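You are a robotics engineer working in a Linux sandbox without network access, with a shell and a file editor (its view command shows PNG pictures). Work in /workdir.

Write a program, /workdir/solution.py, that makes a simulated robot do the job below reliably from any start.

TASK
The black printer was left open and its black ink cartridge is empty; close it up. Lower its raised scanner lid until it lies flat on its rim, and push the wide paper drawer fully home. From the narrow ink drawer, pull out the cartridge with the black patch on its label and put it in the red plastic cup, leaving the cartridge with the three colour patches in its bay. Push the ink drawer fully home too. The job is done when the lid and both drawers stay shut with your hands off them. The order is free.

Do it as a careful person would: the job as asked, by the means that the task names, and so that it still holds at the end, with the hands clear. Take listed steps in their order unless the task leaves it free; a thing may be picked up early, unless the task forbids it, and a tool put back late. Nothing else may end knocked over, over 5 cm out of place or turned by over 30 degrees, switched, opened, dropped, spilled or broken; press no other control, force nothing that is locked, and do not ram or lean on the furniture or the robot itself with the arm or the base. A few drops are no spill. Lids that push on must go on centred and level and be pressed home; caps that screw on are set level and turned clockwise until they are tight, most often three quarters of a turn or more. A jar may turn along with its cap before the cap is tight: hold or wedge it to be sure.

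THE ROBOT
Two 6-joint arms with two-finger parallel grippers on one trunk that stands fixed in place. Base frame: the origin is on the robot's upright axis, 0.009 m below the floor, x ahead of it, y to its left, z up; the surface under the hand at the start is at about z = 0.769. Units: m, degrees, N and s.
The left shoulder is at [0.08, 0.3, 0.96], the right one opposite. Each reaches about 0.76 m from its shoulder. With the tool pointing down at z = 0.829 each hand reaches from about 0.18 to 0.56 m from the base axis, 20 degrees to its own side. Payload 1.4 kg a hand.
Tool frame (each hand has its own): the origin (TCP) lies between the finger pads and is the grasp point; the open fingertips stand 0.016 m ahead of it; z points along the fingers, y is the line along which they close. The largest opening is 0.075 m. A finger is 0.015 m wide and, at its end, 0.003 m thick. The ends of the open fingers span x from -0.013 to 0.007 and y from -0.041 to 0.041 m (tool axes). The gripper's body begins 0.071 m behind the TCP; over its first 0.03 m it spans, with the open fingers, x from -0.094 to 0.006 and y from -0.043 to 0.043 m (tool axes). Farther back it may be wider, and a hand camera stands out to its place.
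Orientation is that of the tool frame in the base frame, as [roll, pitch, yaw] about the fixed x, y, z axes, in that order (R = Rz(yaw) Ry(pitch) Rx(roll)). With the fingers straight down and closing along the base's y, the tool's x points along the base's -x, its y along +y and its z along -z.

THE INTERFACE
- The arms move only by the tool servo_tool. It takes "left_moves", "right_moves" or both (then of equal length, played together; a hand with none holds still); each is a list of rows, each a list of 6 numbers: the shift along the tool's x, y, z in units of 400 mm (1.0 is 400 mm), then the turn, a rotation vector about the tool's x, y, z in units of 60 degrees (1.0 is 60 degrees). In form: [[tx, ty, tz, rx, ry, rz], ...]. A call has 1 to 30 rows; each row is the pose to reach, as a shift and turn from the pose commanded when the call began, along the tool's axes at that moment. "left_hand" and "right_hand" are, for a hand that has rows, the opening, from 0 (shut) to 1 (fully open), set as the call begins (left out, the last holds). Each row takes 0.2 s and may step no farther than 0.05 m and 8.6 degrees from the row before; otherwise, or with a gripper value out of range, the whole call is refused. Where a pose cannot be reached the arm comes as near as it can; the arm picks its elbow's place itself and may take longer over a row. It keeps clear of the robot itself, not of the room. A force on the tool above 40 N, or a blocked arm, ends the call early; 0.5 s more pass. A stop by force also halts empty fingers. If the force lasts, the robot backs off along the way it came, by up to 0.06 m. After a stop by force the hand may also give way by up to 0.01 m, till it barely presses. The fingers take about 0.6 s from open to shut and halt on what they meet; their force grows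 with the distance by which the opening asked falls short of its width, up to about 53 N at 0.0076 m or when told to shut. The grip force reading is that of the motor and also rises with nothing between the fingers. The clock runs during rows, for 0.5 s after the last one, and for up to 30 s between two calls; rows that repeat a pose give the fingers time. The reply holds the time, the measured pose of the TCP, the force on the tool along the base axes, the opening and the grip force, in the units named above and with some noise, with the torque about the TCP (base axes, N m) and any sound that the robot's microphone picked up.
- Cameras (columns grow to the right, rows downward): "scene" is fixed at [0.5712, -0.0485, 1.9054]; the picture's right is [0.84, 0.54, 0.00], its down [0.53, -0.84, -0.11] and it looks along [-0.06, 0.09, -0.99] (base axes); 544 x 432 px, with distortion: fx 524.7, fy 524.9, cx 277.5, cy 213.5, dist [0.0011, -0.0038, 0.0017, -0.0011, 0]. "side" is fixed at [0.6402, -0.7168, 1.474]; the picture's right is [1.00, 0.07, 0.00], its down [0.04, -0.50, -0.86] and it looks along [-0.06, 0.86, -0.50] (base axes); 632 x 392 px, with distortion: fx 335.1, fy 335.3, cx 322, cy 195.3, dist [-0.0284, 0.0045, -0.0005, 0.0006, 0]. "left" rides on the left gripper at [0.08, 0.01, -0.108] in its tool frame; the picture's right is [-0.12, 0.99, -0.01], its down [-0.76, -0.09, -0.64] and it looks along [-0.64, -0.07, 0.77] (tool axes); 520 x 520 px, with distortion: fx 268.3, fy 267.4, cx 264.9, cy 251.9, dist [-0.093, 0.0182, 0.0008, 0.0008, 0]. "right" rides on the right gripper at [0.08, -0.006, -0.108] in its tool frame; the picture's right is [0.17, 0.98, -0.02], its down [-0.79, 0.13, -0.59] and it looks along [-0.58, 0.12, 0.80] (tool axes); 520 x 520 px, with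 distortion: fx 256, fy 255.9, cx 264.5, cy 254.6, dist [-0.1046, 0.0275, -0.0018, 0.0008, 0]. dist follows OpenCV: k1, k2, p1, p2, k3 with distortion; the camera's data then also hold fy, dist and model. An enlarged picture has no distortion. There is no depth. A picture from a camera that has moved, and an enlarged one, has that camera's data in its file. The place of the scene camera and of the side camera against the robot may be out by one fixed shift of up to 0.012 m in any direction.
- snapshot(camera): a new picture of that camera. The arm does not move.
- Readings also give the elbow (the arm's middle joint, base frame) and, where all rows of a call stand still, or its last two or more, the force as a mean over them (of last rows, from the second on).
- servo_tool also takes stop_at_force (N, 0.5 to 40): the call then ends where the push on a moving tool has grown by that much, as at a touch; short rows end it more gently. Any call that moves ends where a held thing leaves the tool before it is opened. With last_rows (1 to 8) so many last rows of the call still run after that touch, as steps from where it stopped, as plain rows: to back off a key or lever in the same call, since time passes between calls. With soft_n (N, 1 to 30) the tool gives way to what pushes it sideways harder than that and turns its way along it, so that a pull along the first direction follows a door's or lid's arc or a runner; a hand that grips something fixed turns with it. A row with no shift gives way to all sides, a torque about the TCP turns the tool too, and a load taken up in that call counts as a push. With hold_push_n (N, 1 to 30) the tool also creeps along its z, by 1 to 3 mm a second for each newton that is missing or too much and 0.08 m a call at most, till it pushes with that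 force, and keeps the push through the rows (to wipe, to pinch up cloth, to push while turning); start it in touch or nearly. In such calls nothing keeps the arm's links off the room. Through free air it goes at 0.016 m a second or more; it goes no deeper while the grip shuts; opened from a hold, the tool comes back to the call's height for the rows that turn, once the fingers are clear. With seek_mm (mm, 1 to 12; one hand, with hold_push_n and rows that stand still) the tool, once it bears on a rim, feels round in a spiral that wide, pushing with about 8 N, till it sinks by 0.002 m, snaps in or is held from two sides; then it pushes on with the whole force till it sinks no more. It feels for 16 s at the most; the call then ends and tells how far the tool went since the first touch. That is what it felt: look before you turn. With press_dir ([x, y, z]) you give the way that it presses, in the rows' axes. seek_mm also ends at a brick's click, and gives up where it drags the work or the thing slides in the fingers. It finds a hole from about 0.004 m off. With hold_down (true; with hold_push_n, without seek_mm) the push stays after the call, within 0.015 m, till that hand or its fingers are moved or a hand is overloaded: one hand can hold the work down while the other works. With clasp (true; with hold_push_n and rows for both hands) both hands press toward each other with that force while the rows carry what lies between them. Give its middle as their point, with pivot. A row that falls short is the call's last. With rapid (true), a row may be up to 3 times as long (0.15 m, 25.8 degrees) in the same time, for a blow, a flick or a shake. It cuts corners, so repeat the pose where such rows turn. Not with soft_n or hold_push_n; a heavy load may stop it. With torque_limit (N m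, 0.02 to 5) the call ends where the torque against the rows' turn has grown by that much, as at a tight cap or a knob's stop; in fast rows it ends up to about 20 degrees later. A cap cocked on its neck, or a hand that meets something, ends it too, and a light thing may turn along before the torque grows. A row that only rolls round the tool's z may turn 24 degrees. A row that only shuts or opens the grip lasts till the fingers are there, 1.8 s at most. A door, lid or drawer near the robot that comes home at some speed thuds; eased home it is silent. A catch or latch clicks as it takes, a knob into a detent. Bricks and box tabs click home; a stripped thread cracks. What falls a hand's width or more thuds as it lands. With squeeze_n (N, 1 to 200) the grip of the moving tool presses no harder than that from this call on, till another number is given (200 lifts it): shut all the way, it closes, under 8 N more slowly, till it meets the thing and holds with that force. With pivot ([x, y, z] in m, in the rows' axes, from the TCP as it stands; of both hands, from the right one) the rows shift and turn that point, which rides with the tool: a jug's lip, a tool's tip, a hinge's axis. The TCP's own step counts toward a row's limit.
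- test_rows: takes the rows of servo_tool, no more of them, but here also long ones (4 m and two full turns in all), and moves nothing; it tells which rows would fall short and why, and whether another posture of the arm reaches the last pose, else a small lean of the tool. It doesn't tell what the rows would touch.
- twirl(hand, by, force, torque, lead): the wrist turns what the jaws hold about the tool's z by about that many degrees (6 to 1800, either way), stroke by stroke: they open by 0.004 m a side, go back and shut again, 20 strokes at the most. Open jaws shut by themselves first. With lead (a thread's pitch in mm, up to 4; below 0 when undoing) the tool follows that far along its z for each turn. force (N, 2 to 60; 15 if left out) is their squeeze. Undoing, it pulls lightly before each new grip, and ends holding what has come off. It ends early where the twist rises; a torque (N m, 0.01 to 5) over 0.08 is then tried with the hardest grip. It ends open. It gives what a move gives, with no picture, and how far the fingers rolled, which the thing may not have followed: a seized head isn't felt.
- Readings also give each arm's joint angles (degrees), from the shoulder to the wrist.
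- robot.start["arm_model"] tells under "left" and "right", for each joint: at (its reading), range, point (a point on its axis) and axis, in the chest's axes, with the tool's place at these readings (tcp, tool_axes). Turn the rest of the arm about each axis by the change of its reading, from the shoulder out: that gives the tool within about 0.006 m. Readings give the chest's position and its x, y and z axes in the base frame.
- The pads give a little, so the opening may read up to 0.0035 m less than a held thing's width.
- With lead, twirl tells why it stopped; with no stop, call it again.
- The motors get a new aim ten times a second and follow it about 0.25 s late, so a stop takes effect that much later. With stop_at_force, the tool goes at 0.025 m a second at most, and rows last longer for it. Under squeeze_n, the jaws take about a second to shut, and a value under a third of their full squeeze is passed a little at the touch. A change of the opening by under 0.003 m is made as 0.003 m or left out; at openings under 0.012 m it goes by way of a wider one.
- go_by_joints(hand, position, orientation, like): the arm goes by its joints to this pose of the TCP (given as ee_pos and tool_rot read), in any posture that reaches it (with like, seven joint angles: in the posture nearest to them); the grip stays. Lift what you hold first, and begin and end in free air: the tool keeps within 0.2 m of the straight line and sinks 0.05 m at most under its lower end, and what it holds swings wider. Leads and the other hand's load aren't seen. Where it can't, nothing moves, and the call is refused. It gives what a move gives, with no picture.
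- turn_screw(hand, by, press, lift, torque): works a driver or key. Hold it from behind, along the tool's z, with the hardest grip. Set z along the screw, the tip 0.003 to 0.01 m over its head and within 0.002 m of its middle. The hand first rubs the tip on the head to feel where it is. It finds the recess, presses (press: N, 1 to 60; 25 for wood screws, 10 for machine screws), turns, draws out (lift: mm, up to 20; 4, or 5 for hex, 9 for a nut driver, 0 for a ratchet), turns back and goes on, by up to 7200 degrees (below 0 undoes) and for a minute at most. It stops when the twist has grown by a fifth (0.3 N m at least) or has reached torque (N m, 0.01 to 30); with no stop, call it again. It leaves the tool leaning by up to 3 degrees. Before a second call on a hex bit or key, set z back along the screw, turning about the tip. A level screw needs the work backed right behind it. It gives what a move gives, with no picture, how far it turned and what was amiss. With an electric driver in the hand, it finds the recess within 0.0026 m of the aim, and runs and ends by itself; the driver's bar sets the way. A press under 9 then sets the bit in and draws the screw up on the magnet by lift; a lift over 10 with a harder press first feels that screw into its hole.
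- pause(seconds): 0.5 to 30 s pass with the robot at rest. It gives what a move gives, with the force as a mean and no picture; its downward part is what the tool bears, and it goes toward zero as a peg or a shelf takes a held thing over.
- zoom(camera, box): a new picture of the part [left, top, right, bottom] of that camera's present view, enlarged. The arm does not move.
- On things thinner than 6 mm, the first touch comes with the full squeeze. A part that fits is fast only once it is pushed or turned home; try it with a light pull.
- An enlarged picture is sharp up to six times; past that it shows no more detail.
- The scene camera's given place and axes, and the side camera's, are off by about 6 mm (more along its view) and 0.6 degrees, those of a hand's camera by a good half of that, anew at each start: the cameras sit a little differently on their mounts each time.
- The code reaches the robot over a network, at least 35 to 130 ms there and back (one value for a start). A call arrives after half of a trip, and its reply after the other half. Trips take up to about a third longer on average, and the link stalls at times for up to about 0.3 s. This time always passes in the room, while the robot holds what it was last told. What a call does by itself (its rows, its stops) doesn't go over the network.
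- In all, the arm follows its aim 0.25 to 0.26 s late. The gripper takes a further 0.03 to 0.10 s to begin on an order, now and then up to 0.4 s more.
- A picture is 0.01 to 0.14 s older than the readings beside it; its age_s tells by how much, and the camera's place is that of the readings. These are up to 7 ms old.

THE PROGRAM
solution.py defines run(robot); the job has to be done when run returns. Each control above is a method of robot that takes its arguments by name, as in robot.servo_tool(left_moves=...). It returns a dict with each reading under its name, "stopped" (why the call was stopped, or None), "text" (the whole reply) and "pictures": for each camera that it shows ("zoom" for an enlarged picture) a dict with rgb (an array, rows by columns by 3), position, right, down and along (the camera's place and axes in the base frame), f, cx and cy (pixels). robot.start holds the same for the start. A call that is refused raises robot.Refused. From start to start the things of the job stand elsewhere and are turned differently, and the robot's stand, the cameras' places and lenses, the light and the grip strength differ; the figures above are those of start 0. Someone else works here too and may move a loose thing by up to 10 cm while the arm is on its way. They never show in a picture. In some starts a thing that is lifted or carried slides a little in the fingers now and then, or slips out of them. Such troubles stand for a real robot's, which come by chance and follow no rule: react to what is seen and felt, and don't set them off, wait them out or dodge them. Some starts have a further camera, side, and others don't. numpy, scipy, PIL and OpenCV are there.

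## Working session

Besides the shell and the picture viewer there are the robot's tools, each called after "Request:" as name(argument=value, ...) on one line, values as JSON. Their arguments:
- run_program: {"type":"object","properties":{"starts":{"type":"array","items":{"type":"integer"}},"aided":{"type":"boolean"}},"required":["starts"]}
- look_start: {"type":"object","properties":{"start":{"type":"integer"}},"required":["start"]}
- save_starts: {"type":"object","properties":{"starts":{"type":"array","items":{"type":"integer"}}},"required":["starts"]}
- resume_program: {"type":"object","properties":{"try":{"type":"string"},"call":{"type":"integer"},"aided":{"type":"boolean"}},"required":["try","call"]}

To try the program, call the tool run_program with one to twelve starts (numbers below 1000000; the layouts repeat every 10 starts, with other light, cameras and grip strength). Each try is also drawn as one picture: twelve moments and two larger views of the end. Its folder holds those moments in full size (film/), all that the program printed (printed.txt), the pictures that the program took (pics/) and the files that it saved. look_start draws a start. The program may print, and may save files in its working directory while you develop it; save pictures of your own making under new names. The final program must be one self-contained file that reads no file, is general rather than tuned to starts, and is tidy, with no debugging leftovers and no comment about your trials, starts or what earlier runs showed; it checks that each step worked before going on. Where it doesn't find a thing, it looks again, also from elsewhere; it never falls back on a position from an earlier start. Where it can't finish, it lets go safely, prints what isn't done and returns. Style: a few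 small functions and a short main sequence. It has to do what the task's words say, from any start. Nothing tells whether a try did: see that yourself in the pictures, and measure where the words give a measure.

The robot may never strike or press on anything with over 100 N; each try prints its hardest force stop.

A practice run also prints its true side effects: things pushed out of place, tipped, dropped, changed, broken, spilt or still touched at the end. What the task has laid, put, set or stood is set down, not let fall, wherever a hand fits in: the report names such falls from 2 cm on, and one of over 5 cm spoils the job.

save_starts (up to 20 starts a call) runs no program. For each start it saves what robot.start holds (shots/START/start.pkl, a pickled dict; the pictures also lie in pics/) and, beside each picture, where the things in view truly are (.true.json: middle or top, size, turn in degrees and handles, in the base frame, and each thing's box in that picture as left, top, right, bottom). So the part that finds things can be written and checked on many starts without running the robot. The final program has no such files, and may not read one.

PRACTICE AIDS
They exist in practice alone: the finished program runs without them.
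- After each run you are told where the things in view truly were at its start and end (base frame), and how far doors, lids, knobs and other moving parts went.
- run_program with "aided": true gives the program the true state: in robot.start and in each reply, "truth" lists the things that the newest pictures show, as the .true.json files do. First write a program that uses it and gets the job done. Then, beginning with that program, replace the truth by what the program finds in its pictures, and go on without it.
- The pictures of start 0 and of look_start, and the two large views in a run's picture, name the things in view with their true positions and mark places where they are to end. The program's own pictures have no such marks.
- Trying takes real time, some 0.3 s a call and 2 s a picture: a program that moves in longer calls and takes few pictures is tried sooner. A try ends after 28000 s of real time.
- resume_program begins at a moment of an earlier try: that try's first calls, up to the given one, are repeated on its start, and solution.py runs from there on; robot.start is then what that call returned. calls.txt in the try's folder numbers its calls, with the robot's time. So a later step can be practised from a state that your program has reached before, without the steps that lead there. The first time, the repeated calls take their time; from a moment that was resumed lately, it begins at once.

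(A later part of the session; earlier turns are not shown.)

Request:
run_program(starts=[40,41,42,43,44,46,47,48,49], aided=true)

```text
start 40: the program ran to its end; ended at 205 s after 134 calls; force stops 0; side effects: none; picture: runs/027_start40/film.png
truly, at the start (base frame, m): printer scanner lid middle [0.826, 0.171, 0.982], turned to 28.0 degrees (shut 0.0, open 70.0); printer paper drawer middle [0.707, 0.168, 0.779], slid to 0.08 (shut 0.0, open 0.29); black ink cartridge middle [0.606, 0.025, 0.812], turned 91.0 degrees; plastic cup middle [0.565, -0.203, 0.803], turned 39.0 degrees; printer ink drawer middle [0.611, 0.009, 0.802], slid to 0.0966 (shut 0.0, open 0.1); power adapter middle [0.401, 0.422, 0.707], turned -103.0 degrees; printer power key middle [0.623, 0.278, 0.876], slid to -0.0 (shut 0.0, open 0.003); printer copy key middle [0.623, 0.25, 0.876], slid to -0.0 (shut 0.0, open 0.003); printer photo key middle [0.624, 0.222, 0.876], slid to -0.0 (shut 0.0, open 0.003); printer scan key middle [0.625, 0.194, 0.876], slid to -0.0 (shut 0.0, open 0.003); printer test page key middle [0.625, 0.167, 0.876], slid to -0.0 (shut 0.0, open 0.003); printer head clean key middle [0.626, 0.139, 0.876], slid to -0.0 (shut 0.0, open 0.003); black tape roll middle [0.544, 0.503, 0.692], turned 3.0 degrees; stack of copy paper middle [0.715, 0.168, 0.784], turned -89.0 degrees; wooden plaque middle [0.421, 0.595, 0.681], turned -93.0 degrees; colour ink cartridge middle [0.607, -0.006, 0.812], turned -89.0 degrees
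truly, at the end (base frame, m): printer scanner lid middle [0.806, 0.17, 0.906], turned to -0.0 degrees (shut 0.0, open 70.0); printer paper drawer middle [0.787, 0.17, 0.779], slid to 0.0 (shut 0.0, open 0.29); black ink cartridge middle [0.568, -0.201, 0.825], turned 101.0 degrees; plastic cup middle [0.568, -0.201, 0.803], turned 37.0 degrees; printer ink drawer middle [0.708, 0.012, 0.802], slid to 0.0 (shut 0.0, open 0.1)
truly, parts that move: printer scanner lid turns from 0 (shut) to 70 (open) degrees: 28 at the start, -0 to 28 on the way, -0 at the end; printer paper drawer slides from 0 (shut) to 290 (open) mm: 80 at the start, 0 to 80 on the way, 0 at the end; printer ink drawer slides from 0 (shut) to 100 (open) mm: 96.6 at the start, -0 to 99.9 on the way, 0 at the end; printer power key slides from 0 (shut) to 3 (open) mm: -0 at the start, -0 to -0 on the way, -0 at the end; printer copy key slides from 0 (shut) to 3 (open) mm: -0 at the start, -0 to -0 on the way, -0 at the end; printer photo key slides from 0 (shut) to 3 (open) mm: -0 at the start, -0 to -0 on the way, -0 at the end; printer scan key slides from 0 (shut) to 3 (open) mm: -0 at the start, -0 to -0 on the way, -0 at the end; printer test page key slides from 0 (shut) to 3 (open) mm: -0 at the start, -0 to -0 on the way, -0 at the end
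The printer is closed up and the cartridge is in the cup.

start 41: the program ran to its end; ended at 207 s after 128 calls; force stops 0; side effects: none; picture: runs/027_start41/film.png
truly, at the start (base frame, m): printer scanner lid middle [0.735, 0.192, 0.979], turned to 28.5 degrees (shut 0.0, open 70.0); printer paper drawer middle [0.616, 0.189, 0.775], slid to 0.08 (shut 0.0, open 0.29); black ink cartridge middle [0.519, 0.046, 0.808], turned -89.0 degrees; plastic cup middle [0.396, -0.27, 0.799], turned 66.0 degrees; printer ink drawer middle [0.523, 0.031, 0.797], slid to 0.0932 (shut 0.0, open 0.1); printer power key middle [0.532, 0.3, 0.872], slid to -0.0 (shut 0.0, open 0.003); printer copy key middle [0.532, 0.272, 0.872], slid to -0.0 (shut 0.0, open 0.003); printer photo key middle [0.533, 0.244, 0.872], slid to -0.0 (shut 0.0, open 0.003); printer scan key middle [0.534, 0.216, 0.872], slid to -0.0 (shut 0.0, open 0.003); printer test page key middle [0.534, 0.188, 0.872], slid to -0.0 (shut 0.0, open 0.003); printer head clean key middle [0.535, 0.16, 0.872], slid to -0.0 (shut 0.0, open 0.003); power adapter middle [0.344, 0.439, 0.686], turned 155.0 degrees; stack of copy paper middle [0.624, 0.19, 0.779], turned -89.0 degrees; statement envelope middle [0.651, -0.36, 0.766], turned -52.0 degrees; black tape roll middle [0.452, 0.524, 0.688], turned -177.0 degrees; printer output tray middle [0.678, 0.191, 0.8], slid to 0.0 (shut 0.0, open 0.15)
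truly, at the end (base frame, m): printer scanner lid middle [0.715, 0.192, 0.901], turned to -0.0 degrees (shut 0.0, open 70.0); printer paper drawer middle [0.696, 0.191, 0.775], slid to -0.0 (shut 0.0, open 0.29); black ink cartridge middle [0.396, -0.27, 0.812], turned -153.0 degrees; plastic cup middle [0.396, -0.27, 0.799], turned 66.0 degrees; printer ink drawer middle [0.616, 0.033, 0.797], slid to -0.0 (shut 0.0, open 0.1); printer power key middle [0.532, 0.3, 0.872], slid to -0.0 (shut 0.0, open 0.003); printer copy key middle [0.532, 0.272, 0.872], slid to -0.0 (shut 0.0, open 0.003); printer photo key middle [0.533, 0.244, 0.872], slid to -0.0 (shut 0.0, open 0.003); printer scan key middle [0.534, 0.216, 0.872], slid to -0.0 (shut 0.0, open 0.003); printer test page key middle [0.534, 0.188, 0.872], slid to -0.0 (shut 0.0, open 0.003); printer head clean key middle [0.535, 0.16, 0.872], slid to -0.0 (shut 0.0, open 0.003)
truly, parts that move: printer scanner lid turns from 0 (shut) to 70 (open) degrees: 28.5 at the start, -0 to 28.5 on the way, -0 at the end; printer paper drawer slides from 0 (shut) to 290 (open) mm: 80 at the start, -0 to 80 on the way, -0 at the end; printer ink drawer slides from 0 (shut) to 100 (open) mm: 93.2 at the start, -0 to 100 on the way, -0 at the end; printer power key slides from 0 (shut) to 3 (open) mm: -0 at the start, -0 to -0 on the way, -0 at the end; printer copy key slides from 0 (shut) to 3 (open) mm: -0 at the start, -0 to -0 on the way, -0 at the end; printer photo key slides from 0 (shut) to 3 (open) mm: -0 at the start, -0 to -0 on the way, -0 at the end; printer scan key slides from 0 (shut) to 3 (open) mm: -0 at the start, -0 to -0 on the way, -0 at the end; printer test page key slides from 0 (shut) to 3 (open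) mm: -0 at the start, -0 to -0 on the way, -0 at the end
The printer is closed up and the cartridge is in the cup.

start 42: the program ran to its end; ended at 358 s after 216 calls; force stops 3, the hardest at 40 N; side effects: printer tray was changed; picture: runs/027_start42/film.png
truly, at the start (base frame, m): printer scanner lid middle [0.759, 0.171, 0.983], turned to 30.0 degrees (shut 0.0, open 70.0); printer paper drawer middle [0.638, 0.182, 0.775], slid to 0.08 (shut 0.0, open 0.29); black ink cartridge middle [0.525, 0.051, 0.808], turned -96.0 degrees; plastic cup middle [0.33, -0.215, 0.799], turned -56.0 degrees; printer ink drawer middle [0.527, 0.035, 0.797], slid to 0.0933 (shut 0.0, open 0.1); printer copy key middle [0.565, 0.274, 0.872], slid to -0.0 (shut 0.0, open 0.003); printer power key middle [0.568, 0.302, 0.872], slid to -0.0 (shut 0.0, open 0.003); printer photo key middle [0.562, 0.246, 0.872], slid to -0.0 (shut 0.0, open 0.003); printer scan key middle [0.56, 0.218, 0.872], slid to -0.0 (shut 0.0, open 0.003); printer test page key middle [0.557, 0.19, 0.872], slid to -0.0 (shut 0.0, open 0.003); printer head clean key middle [0.554, 0.162, 0.872], slid to -0.0 (shut 0.0, open 0.003); power adapter middle [0.35, 0.451, 0.707], turned -124.0 degrees; perforated monitor riser middle [0.673, -0.303, 0.821], turned -103.0 degrees; stack of copy paper middle [0.646, 0.182, 0.779], turned -96.0 degrees; colour ink cartridge middle [0.522, 0.021, 0.808], turned -96.0 degrees; statement envelope middle [0.7, -0.339, 0.766], turned -53.0 degrees
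truly, at the end (base frame, m): printer scanner lid middle [0.738, 0.173, 0.901], turned to -0.0 degrees (shut 0.0, open 70.0); printer paper drawer middle [0.578, 0.187, 0.775], slid to 0.1414 (shut 0.0, open 0.29); black ink cartridge middle [0.33, -0.216, 0.818], turned -171.0 degrees; plastic cup middle [0.33, -0.216, 0.799], turned -55.0 degrees; printer ink drawer middle [0.622, 0.026, 0.797], slid to 0.0 (shut 0.0, open 0.1); printer copy key middle [0.566, 0.273, 0.872], slid to -0.0 (shut 0.0, open 0.003); printer photo key middle [0.563, 0.245, 0.872], slid to -0.0 (shut 0.0, open 0.003); printer power key middle [0.568, 0.301, 0.872], slid to -0.0 (shut 0.0, open 0.003); printer scan key middle [0.561, 0.217, 0.872], slid to -0.0 (shut 0.0, open 0.003); printer test page key middle [0.558, 0.189, 0.872], slid to -0.0 (shut 0.0, open 0.003); printer head clean key middle [0.556, 0.161, 0.872], slid to -0.0 (shut 0.0, open 0.003)
truly, parts that move: printer scanner lid turns from 0 (shut) to 70 (open) degrees: 30 at the start, -0 to 30 on the way, -0 at the end; printer paper drawer slides from 0 (shut) to 290 (open) mm: 80 at the start, 67.8 to 142.9 on the way, 141.4 at the end; printer ink drawer slides from 0 (shut) to 100 (open) mm: 93.3 at the start, -0 to 97.9 on the way, 0 at the end; printer copy key slides from 0 (shut) to 3 (open) mm: -0 at the start, -0 to -0 on the way, -0 at the end; printer power key slides from 0 (shut) to 3 (open) mm: -0 at the start, -0 to -0 on the way, -0 at the end; printer photo key slides from 0 (shut) to 3 (open) mm: -0 at the start, -0 to -0 on the way, -0 at the end; printer scan key slides from 0 (shut) to 3 (open) mm: -0 at the start, -0 to -0 on the way, -0 at the end; printer test page key slides from 0 (shut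) to 3 (open) mm: -0 at the start, -0 to -0 on the way, -0 at the end
shut paper - stopped in row 2 (right hand): the force on the tool passed its limit at 40 N (the readings are from after the stop); the commanded pose is now the measured one
shut paper - stopped in row 2 (right hand): the force on the tool passed its limit at 40 N (the readings are from after the stop); the commanded pose is now the measured one
shut paper - stopped in row 2 (right hand): the force on the tool passed its limit at 40 N (the readings are from after the stop); the commanded pose is now the measured one
Not done: paper drawer shut

start 43: the program ran to its end; ended at 216 s after 134 calls; force stops 0; side effects: none; picture: runs/027_start43/film.png
truly, at the start (base frame, m): printer scanner lid middle [0.704, 0.101, 0.976], turned to 27.1 degrees (shut 0.0, open 70.0); printer paper drawer middle [0.587, 0.098, 0.776], slid to 0.08 (shut 0.0, open 0.29); black ink cartridge middle [0.487, -0.046, 0.809], turned 92.0 degrees; plastic cup middle [0.318, -0.129, 0.8], turned 23.0 degrees; printer ink drawer middle [0.492, -0.061, 0.798], slid to 0.0961 (shut 0.0, open 0.1); printer power key middle [0.502, 0.208, 0.873], slid to -0.0 (shut 0.0, open 0.003); printer copy key middle [0.503, 0.18, 0.873], slid to -0.0 (shut 0.0, open 0.003); printer photo key middle [0.503, 0.152, 0.873], slid to -0.0 (shut 0.0, open 0.003); printer scan key middle [0.504, 0.124, 0.873], slid to -0.0 (shut 0.0, open 0.003); power adapter middle [0.298, 0.364, 0.709], turned -110.0 degrees; printer test page key middle [0.505, 0.096, 0.873], slid to -0.0 (shut 0.0, open 0.003); black tape roll middle [0.421, 0.432, 0.688], turned 3.0 degrees; colour ink cartridge middle [0.488, -0.077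, 0.809], turned -88.0 degrees; printer head clean key middle [0.506, 0.068, 0.873], slid to -0.0 (shut 0.0, open 0.003); statement envelope middle [0.61, -0.434, 0.767], turned -131.0 degrees; stack of copy paper middle [0.594, 0.098, 0.78], turned -88.0 degrees
truly, at the end (base frame, m): printer scanner lid middle [0.685, 0.101, 0.902], turned to -0.0 degrees (shut 0.0, open 70.0); printer paper drawer middle [0.667, 0.1, 0.776], slid to 0.0 (shut 0.0, open 0.29); black ink cartridge middle [0.319, -0.13, 0.819], turned 16.0 degrees; plastic cup middle [0.318, -0.129, 0.8], turned 23.0 degrees; printer ink drawer middle [0.588, -0.059, 0.798], slid to 0.0 (shut 0.0, open 0.1); printer power key middle [0.502, 0.208, 0.873], slid to -0.0 (shut 0.0, open 0.003); printer copy key middle [0.503, 0.18, 0.873], slid to -0.0 (shut 0.0, open 0.003); printer photo key middle [0.503, 0.152, 0.873], slid to -0.0 (shut 0.0, open 0.003); printer scan key middle [0.504, 0.124, 0.873], slid to -0.0 (shut 0.0, open 0.003); printer test page key middle [0.505, 0.096, 0.873], slid to -0.0 (shut 0.0, open 0.003); printer head clean key middle [0.506, 0.068, 0.873], slid to -0.0 (shut 0.0, open 0.003); power adapter middle [0.298, 0.364, 0.709], turned -110.0 degrees
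truly, parts that move: printer scanner lid turns from 0 (shut) to 70 (open) degrees: 27.1 at the start, -0 to 27.1 on the way, -0 at the end; printer paper drawer slides from 0 (shut) to 290 (open) mm: 80 at the start, -0 to 80 on the way, 0 at the end; printer ink drawer slides from 0 (shut) to 100 (open) mm: 96.1 at the start, -0 to 99.7 on the way, 0 at the end; printer power key slides from 0 (shut) to 3 (open) mm: -0 at the start, -0 to -0 on the way, -0 at the end; printer copy key slides from 0 (shut) to 3 (open) mm: -0 at the start, -0 to -0 on the way, -0 at the end; printer photo key slides from 0 (shut) to 3 (open) mm: -0 at the start, -0 to -0 on the way, -0 at the end; printer scan key slides from 0 (shut) to 3 (open) mm: -0 at the start, -0 to -0 on the way, -0 at the end; printer test page key slides from 0 (shut) to 3 (open) mm: -0 at the start, -0 to -0 on the way, -0 at the end
The printer is closed up and the cartridge is in the cup.

start 44: the program ran to its end; ended at 224 s after 140 calls; force stops 0; side effects: none; picture: runs/027_start44/film.png
truly, at the start (base frame, m): printer scanner lid middle [0.815, 0.096, 0.97], turned to 30.0 degrees (shut 0.0, open 70.0); printer paper drawer middle [0.694, 0.107, 0.763], slid to 0.08 (shut 0.0, open 0.29); black ink cartridge middle [0.582, -0.025, 0.796], turned -95.0 degrees; plastic cup middle [0.469, -0.156, 0.787], turned -142.0 degrees; printer ink drawer middle [0.585, -0.04, 0.785], slid to 0.0929 (shut 0.0, open 0.1); printer power key middle [0.623, 0.226, 0.86], slid to -0.0 (shut 0.0, open 0.003); power adapter middle [0.457, 0.397, 0.673], turned 133.0 degrees; printer copy key middle [0.621, 0.198, 0.86], slid to -0.0 (shut 0.0, open 0.003); printer photo key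 middle [0.618, 0.17, 0.86], slid to -0.0 (shut 0.0, open 0.003); printer scan key middle [0.615, 0.143, 0.86], slid to -0.0 (shut 0.0, open 0.003); printer test page key middle [0.613, 0.115, 0.86], slid to -0.0 (shut 0.0, open 0.003); printer head clean key middle [0.61, 0.087, 0.86], slid to -0.0 (shut 0.0, open 0.003); black tape roll middle [0.57, 0.458, 0.676], turned -4.0 degrees; colour ink cartridge middle [0.579, -0.055, 0.796], turned -95.0 degrees; perforated monitor riser middle [0.714, -0.394, 0.808], turned -78.0 degrees; statement envelope middle [0.69, -0.405, 0.754], turned -105.0 degrees
truly, at the end (base frame, m): printer scanner lid middle [0.793, 0.098, 0.889], turned to -0.0 degrees (shut 0.0, open 70.0); printer paper drawer middle [0.774, 0.1, 0.763], slid to 0.0 (shut 0.0, open 0.29); black ink cartridge middle [0.471, -0.157, 0.811], turned -140.0 degrees; plastic cup middle [0.47, -0.157, 0.787], turned -142.0 degrees; printer ink drawer middle [0.677, -0.049, 0.785], slid to 0.0 (shut 0.0, open 0.1)
truly, parts that move: printer scanner lid turns from 0 (shut) to 70 (open) degrees: 30 at the start, -0 to 30 on the way, -0 at the end; printer paper drawer slides from 0 (shut) to 290 (open) mm: 80 at the start, -0 to 80 on the way, 0 at the end; printer ink drawer slides from 0 (shut) to 100 (open) mm: 92.9 at the start, -0 to 95.5 on the way, 0 at the end; printer power key slides from 0 (shut) to 3 (open) mm: -0 at the start, -0 to -0 on the way, -0 at the end; printer copy key slides from 0 (shut) to 3 (open) mm: -0 at the start, -0 to -0 on the way, -0 at the end; printer photo key slides from 0 (shut) to 3 (open) mm: -0 at the start, -0 to -0 on the way, -0 at the end; printer scan key slides from 0 (shut) to 3 (open) mm: -0 at the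 start, -0 to -0 on the way, -0 at the end; printer test page key slides from 0 (shut) to 3 (open) mm: -0 at the start, -0 to -0 on the way, -0 at the end
The printer is closed up and the cartridge is in the cup.

start 46: the program ran to its end; ended at 452 s after 272 calls; force stops 0; side effects: none; picture: runs/027_start46/film.png
truly, at the start (base frame, m): printer scanner lid middle [0.849, 0.1, 0.983], turned to 32.2 degrees (shut 0.0, open 70.0); printer paper drawer middle [0.725, 0.114, 0.77], slid to 0.08 (shut 0.0, open 0.29); black ink cartridge middle [0.602, -0.014, 0.803], turned 83.0 degrees; plastic cup middle [0.562, -0.233, 0.795], turned 107.0 degrees; printer ink drawer middle [0.605, -0.03, 0.793], slid to 0.1 (shut 0.0, open 0.1); power adapter middle [0.475, 0.409, 0.681], turned 172.0 degrees; printer power key middle [0.656, 0.235, 0.867], slid to -0.0 (shut 0.0, open 0.003); printer copy key middle [0.653, 0.207, 0.867], slid to -0.0 (shut 0.0, open 0.003); printer photo key middle [0.65, 0.179, 0.867], slid to -0.0 (shut 0.0, open 0.003); printer scan key middle [0.647, 0.152, 0.867], slid to -0.0 (shut 0.0, open 0.003); printer test page key middle [0.644, 0.124, 0.867], slid to -0.0 (shut 0.0, open 0.003); printer head clean key middle [0.64, 0.096, 0.867], slid to -0.0 (shut 0.0, open 0.003); colour ink cartridge middle [0.599, -0.044, 0.803], turned -97.0 degrees; black tape roll middle [0.608, 0.468, 0.682], turned -5.0 degrees; wooden plaque middle [0.499, 0.576, 0.672], turned -101.0 degrees; perforated monitor riser middle [0.735, -0.467, 0.814], turned -104.0 degrees
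truly, at the end (base frame, m): printer scanner lid middle [0.848, 0.1, 0.982], turned to 31.8 degrees (shut 0.0, open 70.0); printer paper drawer middle [0.788, 0.107, 0.77], slid to 0.0165 (shut 0.0, open 0.29); black ink cartridge middle [0.562, -0.234, 0.812], turned 94.0 degrees; plastic cup middle [0.562, -0.233, 0.795], turned 107.0 degrees; printer ink drawer middle [0.681, -0.038, 0.793], slid to 0.0232 (shut 0.0, open 0.1)
truly, parts that move: printer scanner lid turns from 0 (shut) to 70 (open) degrees: 32.2 at the start, 31.8 to 32.2 on the way, 31.8 at the end; printer paper drawer slides from 0 (shut) to 290 (open) mm: 80 at the start, 16.5 to 80 on the way, 16.5 at the end; printer ink drawer slides from 0 (shut) to 100 (open) mm: 100 at the start, 23.2 to 100 on the way, 23.2 at the end; printer power key slides from 0 (shut) to 3 (open) mm: -0 at the start, -0 to -0 on the way, -0 at the end; printer copy key slides from 0 (shut) to 3 (open) mm: -0 at the start, -0 to -0 on the way, -0 at the end; printer photo key slides from 0 (shut) to 3 (open) mm: -0 at the start, -0 to -0 on the way, -0 at the end; printer scan key slides from 0 (shut) to 3 (open) mm: -0 at the start, -0 to -0 on the way, -0 at the end; printer test page key slides from 0 (shut) to 3 (open) mm: -0 at the start, -0 to -0 on the way, -0 at the end
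shut ink - it did not click home
shut ink - it did not click home
shut ink - it did not click home
shut paper - it did not click home
shut paper - it did not click home
shut paper - it did not click home
shut lid - it did not click home
shut lid - it did not click home
shut lid - it did not click home
Not done: ink drawer shut, paper drawer shut, lid shut

start 47: the program ran to its end; ended at 215 s after 139 calls; force stops 0; side effects: none; picture: runs/027_start47/film.png
truly, at the start (base frame, m): printer scanner lid middle [0.766, 0.2, 0.99], turned to 32.3 degrees (shut 0.0, open 70.0); printer paper drawer middle [0.641, 0.194, 0.777], slid to 0.08 (shut 0.0, open 0.29); black ink cartridge middle [0.549, 0.047, 0.81], turned -87.0 degrees; plastic cup middle [0.51, -0.16, 0.801], turned 95.0 degrees; printer ink drawer middle [0.554, 0.032, 0.799], slid to 0.0925 (shut 0.0, open 0.1); printer power key middle [0.554, 0.301, 0.874], slid to -0.0 (shut 0.0, open 0.003); printer copy key middle [0.555, 0.273, 0.874], slid to -0.0 (shut 0.0, open 0.003); printer photo key middle [0.557, 0.245, 0.874], slid to -0.0 (shut 0.0, open 0.003); printer scan key middle [0.558, 0.218, 0.874], slid to -0.0 (shut 0.0, open 0.003); printer test page key middle [0.559, 0.19, 0.874], slid to -0.0 (shut 0.0, open 0.003); printer head clean key middle [0.561, 0.162, 0.874], slid to -0.0 (shut 0.0, open 0.003); power adapter middle [0.336, 0.444, 0.687], turned -176.0 degrees; stack of copy paper middle [0.649, 0.194, 0.781], turned -87.0 degrees; black tape roll middle [0.468, 0.524, 0.69], turned -176.0 degrees; colour ink cartridge middle [0.55, 0.017, 0.81], turned -87.0 degrees; printer output tray middle [0.704, 0.197, 0.802], slid to 0.0 (shut 0.0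, open 0.15)
truly, at the end (base frame, m): printer scanner lid middle [0.74, 0.199, 0.903], turned to -0.0 degrees (shut 0.0, open 70.0); printer paper drawer middle [0.721, 0.198, 0.777], slid to 0.0 (shut 0.0, open 0.29); black ink cartridge middle [0.51, -0.16, 0.821], turned -76.0 degrees; plastic cup middle [0.51, -0.16, 0.801], turned 95.0 degrees; printer ink drawer middle [0.646, 0.037, 0.799], slid to 0.0 (shut 0.0, open 0.1); printer power key middle [0.554, 0.301, 0.874], slid to -0.0 (shut 0.0, open 0.003); printer copy key middle [0.555, 0.273, 0.874], slid to -0.0 (shut 0.0, open 0.003); printer photo key middle [0.557, 0.245, 0.874], slid to -0.0 (shut 0.0, open 0.003); printer scan key middle [0.558, 0.218, 0.874], slid to -0.0 (shut 0.0, open 0.003); printer test page key middle [0.559, 0.19, 0.874], slid to -0.0 (shut 0.0, open 0.003); printer head clean key middle [0.561, 0.162, 0.874], slid to -0.0 (shut 0.0, open 0.003)
truly, parts that move: printer scanner lid turns from 0 (shut) to 70 (open) degrees: 32.3 at the start, -0 to 32.3 on the way, -0 at the end; printer paper drawer slides from 0 (shut) to 290 (open) mm: 80 at the start, -0 to 80 on the way, 0 at the end; printer ink drawer slides from 0 (shut) to 100 (open) mm: 92.5 at the start, -0 to 98.7 on the way, 0 at the end; printer power key slides from 0 (shut) to 3 (open) mm: -0 at the start, -0 to -0 on the way, -0 at the end; printer copy key slides from 0 (shut) to 3 (open) mm: -0 at the start, -0 to -0 on the way, -0 at the end; printer photo key slides from 0 (shut) to 3 (open) mm: -0 at the start, -0 to -0 on the way, -0 at the end; printer scan key slides from 0 (shut) to 3 (open) mm: -0 at the start, -0 to -0 on the way, -0 at the end; printer test page key slides from 0 (shut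) to 3 (open) mm: -0 at the start, -0 to -0 on the way, -0 at the end
The printer is closed up and the cartridge is in the cup.

start 48: the program ran to its end; ended at 187 s after 119 calls; force stops 0; side effects: none; picture: runs/027_start48/film.png
truly, at the start (base frame, m): printer scanner lid middle [0.383, 0.735, 0.991], turned to 34.2 degrees (shut 0.0, open 70.0); printer paper drawer middle [0.301, 0.637, 0.773], slid to 0.08 (shut 0.0, open 0.29); black ink cartridge middle [0.341, 0.464, 0.806], turned 140.0 degrees; plastic cup middle [0.398, 0.233, 0.797], turned 151.0 degrees; printer ink drawer middle [0.356, 0.457, 0.796], slid to 0.1 (shut 0.0, open 0.1); colour ink cartridge middle [0.365, 0.444, 0.806], turned -40.0 degrees; printer head clean key middle [0.27, 0.556, 0.87], slid to -0.0 (shut 0.0, open 0.003); printer test page key middle [0.249, 0.574, 0.87], slid to -0.0 (shut 0.0, open 0.003); printer scan key middle [0.227, 0.592, 0.87], slid to -0.0 (shut 0.0, open 0.003); desk pencil drawer middle [0.646, 0.163, 0.694], slid to 0.0 (shut 0.0, open 0.28); printer photo key middle [0.206, 0.61, 0.87], slid to -0.0 (shut 0.0, open 0.003); stack of copy paper middle [0.306, 0.643, 0.777], turned -40.0 degrees; perforated monitor riser middle [0.781, 0.325, 0.818], turned -30.0 degrees; printer copy key middle [0.184, 0.628, 0.87], slid to -0.0 (shut 0.0, open 0.003); printer output tray middle [0.342, 0.685, 0.798], slid to 0.0 (shut 0.0, open 0.15); printer power key middle [0.163, 0.646, 0.87], slid to -0.0 (shut 0.0, open 0.003)
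truly, at the end (base frame, m): printer scanner lid middle [0.365, 0.713, 0.9], turned to -0.0 degrees (shut 0.0, open 70.0); printer paper drawer middle [0.353, 0.698, 0.773], slid to 0.0 (shut 0.0, open 0.29); black ink cartridge middle [0.398, 0.232, 0.822], turned 54.0 degrees; plastic cup middle [0.398, 0.233, 0.797], turned 151.0 degrees; printer ink drawer middle [0.42, 0.534, 0.796], slid to 0.0 (shut 0.0, open 0.1); printer head clean key middle [0.27, 0.556, 0.87], slid to -0.0 (shut 0.0, open 0.003); printer test page key middle [0.249, 0.574, 0.87], slid to -0.0 (shut 0.0, open 0.003); printer scan key middle [0.227, 0.592, 0.87], slid to -0.0 (shut 0.0, open 0.003); printer photo key middle [0.206, 0.61, 0.87], slid to -0.0 (shut 0.0, open 0.003); printer copy key middle [0.184, 0.628, 0.87], slid to -0.0 (shut 0.0, open 0.003); colour ink cartridge middle [0.429, 0.521, 0.806], turned -40.0 degrees; printer power key middle [0.163, 0.646, 0.87], slid to -0.0 (shut 0.0, open 0.003)
truly, parts that move: printer scanner lid turns from 0 (shut) to 70 (open) degrees: 34.2 at the start, -0 to 34.2 on the way, -0 at the end; printer paper drawer slides from 0 (shut) to 290 (open) mm: 80 at the start, 0 to 80 on the way, 0 at the end; printer ink drawer slides from 0 (shut) to 100 (open) mm: 100 at the start, -0 to 100 on the way, 0 at the end; printer head clean key slides from 0 (shut) to 3 (open) mm: -0 at the start, -0 to -0 on the way, -0 at the end; printer test page key slides from 0 (shut) to 3 (open) mm: -0 at the start, -0 to -0 on the way, -0 at the end; printer scan key slides from 0 (shut) to 3 (open) mm: -0 at the start, -0 to -0 on the way, -0 at the end; desk pencil drawer slides from 0 (shut) to 280 (open) mm: 0 at the start, 0 to 0 on the way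, 0 at the end; printer photo key slides from 0 (shut) to 3 (open) mm: -0 at the start, -0 to -0 on the way, -0 at the end
The printer is closed up and the cartridge is in the cup.

start 49: the program ran to its end; ended at 198 s after 127 calls; force stops 0; side effects: none; picture: runs/027_start49/film.png
truly, at the start (base frame, m): printer scanner lid middle [0.817, -0.041, 0.965], turned to 25.1 degrees (shut 0.0, open 70.0); printer paper drawer middle [0.739, 0.044, 0.769], slid to 0.08 (shut 0.0, open 0.29); black ink cartridge middle [0.562, 0.027, 0.802], turned 43.0 degrees; plastic cup middle [0.346, -0.123, 0.795], turned -28.0 degrees; printer ink drawer middle [0.554, 0.013, 0.791], slid to 0.1 (shut 0.0, open 0.1); perforated monitor riser middle [0.438, -0.355, 0.812], turned -121.0 degrees; statement envelope middle [0.393, -0.413, 0.76], turned -155.0 degrees; printer cord middle [0.606, -0.509, 0.767]; colour ink cartridge middle [0.54, 0.006, 0.802], turned -137.0 degrees; printer head clean key middle [0.663, 0.085, 0.866], slid to -0.0 (shut 0.0, open 0.003); printer test page key middle [0.683, 0.104, 0.866], slid to -0.0 (shut 0.0, open 0.003); printer scan key middle [0.704, 0.123, 0.866], slid to -0.0 (shut 0.0, open 0.003); printer photo key middle [0.725, 0.142, 0.866], slid to -0.0 (shut 0.0, open 0.003); printer copy key middle [0.745, 0.161, 0.866], slid to -0.0 (shut 0.0, open 0.003); printer power key middle [0.766, 0.18, 0.866], slid to -0.0 (shut 0.0, open 0.003); power adapter middle [0.722, 0.433, 0.704], turned -80.0 degrees
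truly, at the end (base frame, m): printer scanner lid middle [0.806, -0.029, 0.896], turned to -0.0 degrees (shut 0.0, open 70.0); printer paper drawer middle [0.793, -0.015, 0.769], slid to 0.0 (shut 0.0, open 0.29); black ink cartridge middle [0.344, -0.119, 0.819], turned 27.0 degrees; plastic cup middle [0.344, -0.119, 0.795], turned -27.0 degrees; printer ink drawer middle [0.622, -0.06, 0.791], slid to 0.0 (shut 0.0, open 0.1); perforated monitor riser middle [0.438, -0.355, 0.812], turned -121.0 degrees; statement envelope middle [0.393, -0.413, 0.76], turned -155.0 degrees
truly, parts that move: printer scanner lid turns from 0 (shut) to 70 (open) degrees: 25.1 at the start, -0 to 25.1 on the way, -0 at the end; printer paper drawer slides from 0 (shut) to 290 (open) mm: 80 at the start, 0 to 80 on the way, 0 at the end; printer ink drawer slides from 0 (shut) to 100 (open) mm: 100 at the start, -0 to 100 on the way, 0 at the end; printer head clean key slides from 0 (shut) to 3 (open) mm: -0 at the start, -0 to -0 on the way, -0 at the end; printer test page key slides from 0 (shut) to 3 (open) mm: -0 at the start, -0 to -0 on the way, -0 at the end; printer scan key slides from 0 (shut) to 3 (open) mm: -0 at the start, -0 to -0 on the way, -0 at the end; printer photo key slides from 0 (shut) to 3 (open) mm: -0 at the start, -0 to -0 on the way, -0 at the end; printer copy key slides from 0 (shut) to 3 (open) mm: -0 at the start, -0 to -0 on the way, -0 at the end
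The printer is closed up and the cartridge is in the cup.
```

```bash
cd /workdir/runs/027_start42 && grep -n "plan plan_push\|STOP\|heard" out.txt | cut -c1-200; n=$(grep -n STOP out.txt | head -1 | cut -d: -f1); sed -n "$((n-22)),$((n+6))p" out.txt | cut -c1-230
```

```text
119:  plan plan_push 0.17 [-0.16 -0.45 73.14 89.69 -3.03 -6.10 1.70]
120:  plan plan_push 0.19 [-0.17 16.78 74.16 -58.58 -3.55 -4.19 0.92]
134:    heard: click
139:  plan plan_push 0.23 [-0.10 -14.78 62.17 85.02 8.58 -11.49 -5.17]
140:  plan plan_push 0.21 [0.10 7.47 60.23 -78.61 -4.53 -6.42 2.18]
141:  plan plan_push 0.21 [-0.10 21.41 64.14 -84.55 0.79 -1.35 5.33]
142:  plan plan_push 6.17 [0.09 28.16 74.17 93.81 30.00 -3.77 -29.47]
171:   STOP stopped in row 2 (right hand): the force on the tool passed its limit at 40 N (the readings are from after the stop); the commanded pose is now the measured one ["right joints allow a turn
178:  plan plan_push 0.23 [-0.10 -14.78 62.17 85.02 8.58 -11.49 -5.17]
179:  plan plan_push 0.21 [0.10 7.47 60.23 -78.61 -4.53 -6.42 2.18]
180:  plan plan_push 0.21 [-0.10 21.41 64.14 -84.55 0.79 -1.35 5.33]
181:  plan plan_push 6.17 [0.09 28.16 74.17 93.81 30.00 -3.77 -29.47]
201:   STOP stopped in row 2 (right hand): the force on the tool passed its limit at 40 N (the readings are from after the stop); the commanded pose is now the measured one ["right joints allow a turn
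208:  plan plan_push 0.23 [-0.10 -14.78 62.17 85.02 8.58 -11.49 -5.17]
209:  plan plan_push 0.21 [0.10 7.47 60.23 -78.61 -4.53 -6.42 2.18]
210:  plan plan_push 0.21 [-0.10 21.41 64.14 -84.55 0.79 -1.35 5.33]
211:  plan plan_push 6.17 [0.09 28.16 74.17 93.81 30.00 -3.77 -29.47]
233:   STOP stopped in row 2 (right hand): the force on the tool passed its limit at 40 N (the readings are from after the stop); the commanded pose is now the measured one ["right joints allow a turn
244:  plan plan_push 0.26 [0.02 -4.51 25.00 87.97 -0.21 23.26 -1.03]
245:  plan plan_push 0.32 [-0.15 45.32 39.16 -74.59 -4.60 21.72 -1.22]
276:    heard: click
95 r press_home tip[-56.1 -93.6 24.3] err[0.7 2.9 8.3] dq[-0.30 1.44 -0.69 1.14 0.31 -0.23] op0.0 F0.0 ft[-4 -5 3] | i0.0 p80.3 l29.6 c[-208 -426 53] t1 cup[-208 -426 34] pr[0 0 0]
96 r press_home tip[-38.1 -92.6 24.4] err[-0.0 3.9 8.4] dq[-0.44 1.34 -0.51 1.00 0.45 -0.15] op0.0 F0.0 ft[-3 -5 3] | i0.0 p77.5 l29.6 c[-208 -426 53] t1 cup[-208 -426 34] pr[0 0 0]
97 r press_home tip[-30.6 -92.3 24.6] err[0.5 4.2 8.6] dq[-0.46 1.22 -0.14 0.60 0.59 -0.01] op0.0 F0.0 ft[-3 -3 4] | i0.0 p76.5 l29.5 c[-208 -426 53] t1 cup[-208 -426 34] pr[0 0 0]
98 r press_home tip[-24.1 -92.5 24.4] err[-0.5 4.0 8.4] dq[-0.52 1.34 -0.43 0.81 0.62 -0.50] op0.0 F0.0 ft[-5 -5 3] | i0.0 p75.3 l29.5 c[-208 -426 53] t1 cup[-208 -426 34] pr[-0 -0 0]
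99 r press_home tip[-16.4 -92.7 24.3] err[0.7 3.8 8.3] dq[-0.37 1.23 -0.48 1.18 0.34 0.07] op0.0 F0.1 ft[-4 -4 4] | i0.0 p73.8 l29.5 c[-208 -426 53] t1 cup[-208 -426 34] pr[-0 -0 0]
100 r press_home tip[-9.7 -92.5 24.3] err[-0.3 4.1 8.3] dq[-0.53 1.21 -0.49 1.17 0.67 -0.18] op0.0 F0.0 ft[-5 -4 5] | i0.0 p72.0 l29.5 c[-208 -426 53] t1 cup[-208 -426 34] pr[-0 -0 0]
101 r press_home tip[-5.4 -92.9 23.9] err[-2.7 3.7 7.9] dq[-0.74 1.46 -0.91 1.01 0.94 -0.29] op0.0 F0.1 ft[-8 -7 5] | i0.0 p68.1 l29.5 c[-208 -426 53] t1 cup[-208 -426 34] pr[0 0 0]
102 r press_home tip[-4.7 -93.0 23.2] err[-6.3 3.6 7.2] dq[-1.17 1.63 -0.84 -0.20 1.76 -0.37] op0.0 F0.7 ft[-12 -9 7]
103 r press_home tip[-4.2 -94.0 23.5] err[-6.4 2.5 7.5] dq[-1.17 1.74 -0.90 -0.45 1.98 -0.36] op0.0 F2.1 ft[-11 -5 5]
104 r press_home tip[-3.6 -94.4 23.8] err[-6.5 2.2 7.8] dq[-1.15 1.87 -0.86 -0.84 1.97 -0.50] op0.0 F3.6 ft[-13 -7 4]
105 r press_home tip[-3.2 -95.1 23.7] err[-6.5 1.5 7.7] dq[-1.23 1.73 -0.73 -0.87 2.46 -0.41] op0.0 F5.1 ft[-15 -7 7] | i0.0 p68.1 l29.4 c[-208 -426 53] t1 cup[-208 -426 34] pr[0 0 0]
106 r press_home tip[-2.7 -95.7 24.0] err[-6.5 0.9 8.0] dq[-1.24 1.76 -0.90 -0.56 2.68 -0.51] op0.0 F6.6 ft[-16 -7 6] | i0.0 p68.0 l29.4 c[-208 -426 53] t1 cup[-208 -426 34] pr[0 0 0]
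107 r press_home tip[-2.3 -96.2 24.1] err[-6.6 0.3 8.1] dq[-1.27 1.74 -0.71 -0.94 2.97 -0.66] op0.0 F8.2 ft[-20 -8 6]
108 r press_home tip[-1.7 -97.0 24.2] err[-6.4 -0.4 8.2] dq[-1.32 1.62 -0.65 -0.79 3.44 -0.59] op0.0 F9.7 ft[-22 -8 7]
109 r press_home tip[-1.2 -97.6 24.2] err[-6.5 -1.0 8.2] dq[-1.31 1.68 -0.49 -1.41 3.52 -0.55] op0.0 F11.2 ft[-23 -9 7]
110 r press_home tip[-0.6 -98.5 24.5] err[-6.4 -2.0 8.5] dq[-1.26 1.83 -0.73 -1.33 3.57 -0.58] op0.0 F12.7 ft[-23 -6 6]
111 r press_home tip[0.1 -98.7 24.5] err[-6.3 -2.2 8.5] dq[-1.27 1.77 -0.70 -1.22 3.70 -0.59] op0.0 F14.2 ft[-24 -5 6]
112 r press_home tip[0.5 -99.5 24.4] err[-6.6 -3.0 8.4] dq[-1.27 1.86 -0.71 -1.59 3.84 -0.72] op0.0 F15.7 ft[-31 -12 8]
113 r press_home tip[1.1 -100.0 24.7] err[-6.5 -3.4 8.7] dq[-1.26 1.91 -0.87 -1.40 3.90 -0.58] op0.0 F17.3 ft[-28 -5 7] | i0.0 p67.9 l29.3 c[-208 -426 53] t1 cup[-208 -426 34] pr[0 0 0]
114 r press_home tip[1.5 -100.5 24.9] err[-6.6 -3.9 8.9] dq[-1.25 1.99 -0.97 -1.39 3.99 -0.63] op0.0 F18.8 ft[-31 -8 7]
115 r press_home tip[2.2 -101.2 25.1] err[-6.2 -4.6 9.1] dq[-1.23 1.98 -0.99 -1.31 4.18 -0.68] op0.0 F20.4 ft[-33 -8 6]
116 r press_home tip[3.2 -101.7 25.6] err[-6.0 -5.2 9.6] dq[-1.23 1.98 -1.11 -1.02 4.38 -0.55] op0.0 F21.9 ft[-30 -6 5] | i0.0 p67.9 l29.3 c[-208 -426 53] t1 cup[-208 -426 34] pr[1 -1 0]
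   STOP stopped in row 2 (right hand): the force on the tool passed its limit at 40 N (the readings are from after the stop); the commanded pose is now the measured one ["right joints allow a turn about the tool's z of: [190.0, -5
118 r back_off tip[-3.3 -94.0 24.3] err[-0.8 0.5 -0.8] dq[-0.08 -0.05 -0.21 0.39 -0.02 -0.02] op0.0 ft[-2 4 -2] | i0.0 p67.9 l29.2 c[-208 -426 53] t1 cup[-208 -426 34] pr[1 -0 0]
119 r back_off/slide tip[-64.1 -93.0 27.2] err[-9.5 18.2 -22.9] dq[-0.24 -2.92 0.23 2.17 -5.95 -0.03] op0.0 ft[7 15 -12] | i0.0 p129.3 l29.2 c[-208 -426 53] t1 cup[-208 -426 34] pr[1 -0 0]
  plan route 0.06 [2.16 5.75 14.51 7.07 5.34 6.26]
120 r park/travel tip[-290.9 -515.9 338.2] err[-0.6 -4.1 3.0] dq[1.30 -0.14 -0.33 0.56 -0.18 1.02] op8.0 ft[-0 1 -2] | i0.0 p139.0 l29.1 c[-208 -426 53] t1 cup[-208 -426 34] pr[1 -1 0]
  view 25 shut scene
  cup ('[-209.5 -425.4 -0.0]', np.float64(1.046))
```

```bash
cd /workdir/runs/027_start46 && grep -n "learn\|fit \|mount\|plan plan_push\|lift\|lid " out.txt | cut -c1-200 | head -60
```

```text
4:  mount [-0.8 0.9 -1.4]
9:  mount [4.1 -3.0 -5.4]
15:  fit [93.8 72.4] [0.58 1.00 0.74 0.88]
16:  fit [63.3 41.9] [0.56 1.00 1.00 0.88]
17:  fit [64.1 42.7] [0.69 1.00 1.00 0.88]
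18:  fit [68.7 47.3] [0.42 1.00 1.00 0.88]
19:  fit [68.7 47.3] [0.42 1.00 1.00 0.88]
20:  fit [76.0 54.6] [0.00 1.00 1.00 0.88]
21:  fit [82.2 60.8] [0.14 1.00 1.00 0.88]
22:  fit [85.1 63.7] [0.28 1.00 1.00 0.88]
23:  fit [89.7 68.4] [0.36 1.00 1.00 0.88]
24:  fit [93.8 72.4] [0.58 1.00 1.00 0.89]
25:  fit [93.8 72.4] [0.58 1.00 1.00 0.89]
26:  fit [100.6 79.2] [0.64 1.00 1.00 0.86]
27:  fit [103.5 82.1] [0.61 1.00 1.00 0.86]
35:  fit [63.9 42.9] [0.00 0.83 0.71 1.00]
36:  learn surprise [30.2 -6.5 0.1] [-0.2 0.5 -1.2] offs [0.3 0.7 -0.2 -0.6 -1.0 1.0] shift [27 -9 4]
40:  fit [63.9 42.7] [0.11 0.79 0.54 1.00]
41:  learn surprise [3.0 2.0 -1.5] [-0.0 0.7 0.1] offs [0.5 0.7 -0.1 -0.5 -1.3 1.1] shift [29 -10 4]
45:  fit [63.6 43.1] [0.08 0.79 0.71 1.00]
46:  learn surprise [-4.4 -3.6 3.0] [0.0 0.2 -0.2] offs [0.4 0.6 -0.1 -0.3 -1.3 1.1] shift [26 -12 6]
51:  fit [63.7 42.8] [0.11 1.00 0.83 0.97]
52:  learn surprise [26.8 -1.0 3.1] [-0.2 -1.9 -0.9] offs [-0.7 0.2 -0.2 -1.6 -1.2 -0.7] shift [16 1 0]
56:  fit [63.7 42.7] [0.00 1.00 0.96 0.91]
57:  learn surprise [-1.8 2.5 -0.7] [-0.1 0.0 0.1] offs [-0.6 0.2 -0.2 -1.5 -1.3 -0.6] shift [15 3 -0]
61:  fit [64.6 42.7] [0.11 0.83 0.62 1.00]
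62:  learn surprise [2.3 -6.0 -4.3] [0.5 -1.9 0.8] offs [-0.4 0.1 -0.2 -1.9 -1.6 -0.7] shift [16 -5 -7]
67:  fit [63.8 43.2] [0.39 0.89 0.79 1.00]
68:  learn surprise [-1.2 3.6 7.0] [0.0 1.1 0.6] offs [-0.2 0.1 -0.3 -1.7 -1.5 -0.6] shift [16 -2 1]
71:  fit [63.8 42.8] [0.28 0.91 1.00 1.00]
72:  learn surprise [-2.7 1.7 -0.5] [-0.5 -0.8 -0.4] offs [0.0 0.1 -0.1 -1.9 -1.8 -0.5] shift [15 -2 1]
89:  slid [0.0 0.0 0.0]
93:  slid [-0.1 -0.5 -0.5]
97:  slid [-0.0 -0.2 0.1]
101:  slid [-0.5 -0.1 0.1]
115:  fit [64.0 42.7] [0.56 0.52 1.00 0.89]
116:  lift bay_is_filled False
119:  plan plan_push 0.16 [-0.17 -3.26 72.79 75.52 0.50 -1.03 1.16]
120:  plan plan_push 0.18 [-0.16 -5.75 74.42 63.36 0.05 -2.72 -4.80]
142:  fit [63.4 42.7] [0.56 0.19 0.00 0.88]
143:  lift bay_is_filled False
146:  plan plan_push 0.17 [-0.17 -3.03 72.23 77.79 -0.87 -1.83 -2.94]
147:  plan plan_push 0.20 [-0.17 15.37 74.76 -61.68 -2.76 -3.96 3.28]
170:  fit [100.0 42.7] [0.58 0.00 0.00 0.88]
171:  lift bay_is_filled False
174:  plan plan_push 0.17 [-0.17 -3.03 72.23 77.79 -0.87 -1.83 -2.94]
175:  plan plan_push 0.20 [-0.17 15.37 74.76 -61.68 -2.76 -3.96 3.28]
199:  plan plan_push 0.69 [-0.10 -34.91 59.32 69.25 2.59 -0.99 -12.65]
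200:  plan plan_push 0.21 [0.10 2.29 58.86 -83.29 -2.62 0.38 -4.51]
201:  plan plan_push 0.43 [-0.10 -2.74 68.54 -80.81 4.03 -14.74 -1.82]
202:  plan plan_push 2.19 [0.09 26.98 74.41 89.74 7.95 -7.21 -14.96]
223:  plan plan_push 0.69 [-0.10 -34.91 59.32 69.25 2.59 -0.99 -12.65]
224:  plan plan_push 0.21 [0.10 2.29 58.86 -83.29 -2.62 0.38 -4.51]
225:  plan plan_push 0.43 [-0.10 -2.74 68.54 -80.81 4.03 -14.74 -1.82]
226:  plan plan_push 2.19 [0.09 26.98 74.41 89.74 7.95 -7.21 -14.96]
245:  plan plan_push 0.69 [-0.10 -34.91 59.32 69.25 2.59 -0.99 -12.65]
246:  plan plan_push 0.21 [0.10 2.29 58.86 -83.29 -2.62 0.38 -4.51]
247:  plan plan_push 0.43 [-0.10 -2.74 68.54 -80.81 4.03 -14.74 -1.82]
248:  plan plan_push 2.19 [0.09 26.98 74.41 89.74 7.95 -7.21 -14.96]
267:  view 31 find_lid right
```

```bash
cd /workdir/runs/027_start42 && sed -n "143,150p" out.txt | cut -c1-200; cd /workdir/dev; cat show.py; cat t26.py | head -40; sed -n 10,15p ../runs/027_start46/out.txt | cut -c1-100;  grep "view" ../runs/027_start46/out.txt | head -16
```

```text
  plan route 0.05 [-14.03 -3.24 -0.59 0.80 1.80 -2.69]
84 l park/travel tip[-348.9 83.8 346.2] err[-0.2 -1.6 1.9] dq[1.24 -0.41 -0.36 0.53 -1.18 0.90] op0.0 ft[1 -2 -2]
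86 r shut/travel tip[-99.4 -103.4 31.8] err[9.9 -6.9 15.8] dq[0.85 1.72 -0.40 0.32 2.28 0.04] op0.0 ft[-2 -5 5] | i0.0 p80.1 l29.7 c[-208 -426 53] t1 cup[-208 -426 34] pr[0 0 0]
92 r press_home tip[-92.2 -96.1 30.0] err[3.8 0.5 14.0] dq[-0.30 1.50 -0.45 1.65 2.01 0.58] op0.0 F0.0 ft[-4 -4 4] | i0.0 p81.3 l29.6 c[-208 -426 53] t1 cup[-208 -426 34] pr[-0 -0 0]
93 r press_home tip[-82.7 -92.1 27.3] err[2.5 4.4 11.3] dq[-0.32 1.30 -0.06 1.17 0.81 -0.02] op0.0 F0.0 ft[-3 -4 4] | i0.0 p81.0 l29.6 c[-208 -426 53] t1 cup[-208 -426 34] pr[-0 -0 0]
94 r press_home tip[-74.8 -92.5 25.0] err[0.9 4.0 9.0] dq[-0.46 1.17 -0.19 1.08 0.87 -0.18] op0.0 F0.0 ft[-3 -5 4] | i0.0 p80.8 l29.6 c[-208 -426 53] t1 cup[-208 -426 34] pr[-0 -0 0]
95 r press_home tip[-56.1 -93.6 24.3] err[0.7 2.9 8.3] dq[-0.30 1.44 -0.69 1.14 0.31 -0.23] op0.0 F0.0 ft[-4 -5 3] | i0.0 p80.3 l29.6 c[-208 -426 53] t1 cup[-208 -426 34] pr[0 0 0]
96 r press_home tip[-38.1 -92.6 24.4] err[-0.0 3.9 8.4] dq[-0.44 1.34 -0.51 1.00 0.45 -0.15] op0.0 F0.0 ft[-3 -5 3] | i0.0 p77.5 l29.6 c[-208 -426 53] t1 cup[-208 -426 34] pr[0 0 0]
from common import *
from lib import *
import sys
def obj(c,d): o=c.__new__(c); o.__dict__.update(d); return o
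def entry(e):
    v=obj(View,e['view']); v.rgb=v.rgb.astype(np.float32); v.white=v.rgb.min(2)
    return v,e['printer'] and obj(Printer,e['printer']),e['cup'] and obj(Cup,e['cup'])
def getlog(r): return pickle.load(open(glob.glob(f'/workdir/runs/{r}/log.pkl')[0],'rb'))
def draw(e,k=1.25,over=True):
    v,pr,cup=entry(e); im=cv2.resize(gam(v.rgb,0.7),None,fx=k,fy=k,interpolation=cv2.INTER_CUBIC); pts=[]
    if pr and over:
        for P,d in zip(pr.edges(),(0,pr.ink,pr.ink,pr.paper)): pts+=list(pr.point(P[:,0]-[d,0,0]))
    if cup and over: pts+=list(cup.edges()[:,0])
    if pts:
      for u,w in (v.project(np.array(pts))+0.5)*k-0.5: cv2.circle(im,(int(round(u)),int(round(w))),0,(0,255,0),-1)
    return im
if __name__=='__main__':
    ims=[];lab=[]
    for a in sys.argv[1:]:
        if '_' in a: L=getlog(a); r=a
        else: ims.append(draw(L[int(a)],1.25 if len(sys.argv)<6 else 0.9)); lab.append(r[9:]+':'+a)
    sheet(ims,3 if len(ims)<7 else 4,'a.png',lab)
from show import *
ims=[];lab=[]
for r in sys.argv[2:]:
  for d in sorted(glob.glob(f'/workdir/runs/{r}')):
    for e in getlog(d.split('/')[-1]):
        if sys.argv[1] in e['who']:
            ims.append(draw(e,380/max(e['view']['rgb'].shape),False)); lab.append(d[-7:])
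sheet(ims[:12],4,'a.png',lab)
8 r park_and_calibrate dq[0.22 -0.05 -0.59 0.49 0.00 0.11] op29.4
  view 2 take_stock scene
  view 3 take_stock side
  view 4 <genexpr> scene
  view 5 find_printer scene
  fit [93.8 72.4] [0.58 1.00 0.74 0.88]
  view 0 park_and_calibrate left
  view 1 park_and_calibrate right
  view 2 take_stock scene
  view 3 take_stock side
  view 4 <genexpr> scene
  view 5 find_printer scene
  view 6 <genexpr> scene
  view 7 cup_views scene
  view 8 sight_printer left
  view 9 sight_printer left
  view 10 sight_printer left
  view 11 sight_printer right
  view 12 sight_printer right
  view 13 sight_printer right
  view 14 sight_printer right
  view 15 sight_printer right
```

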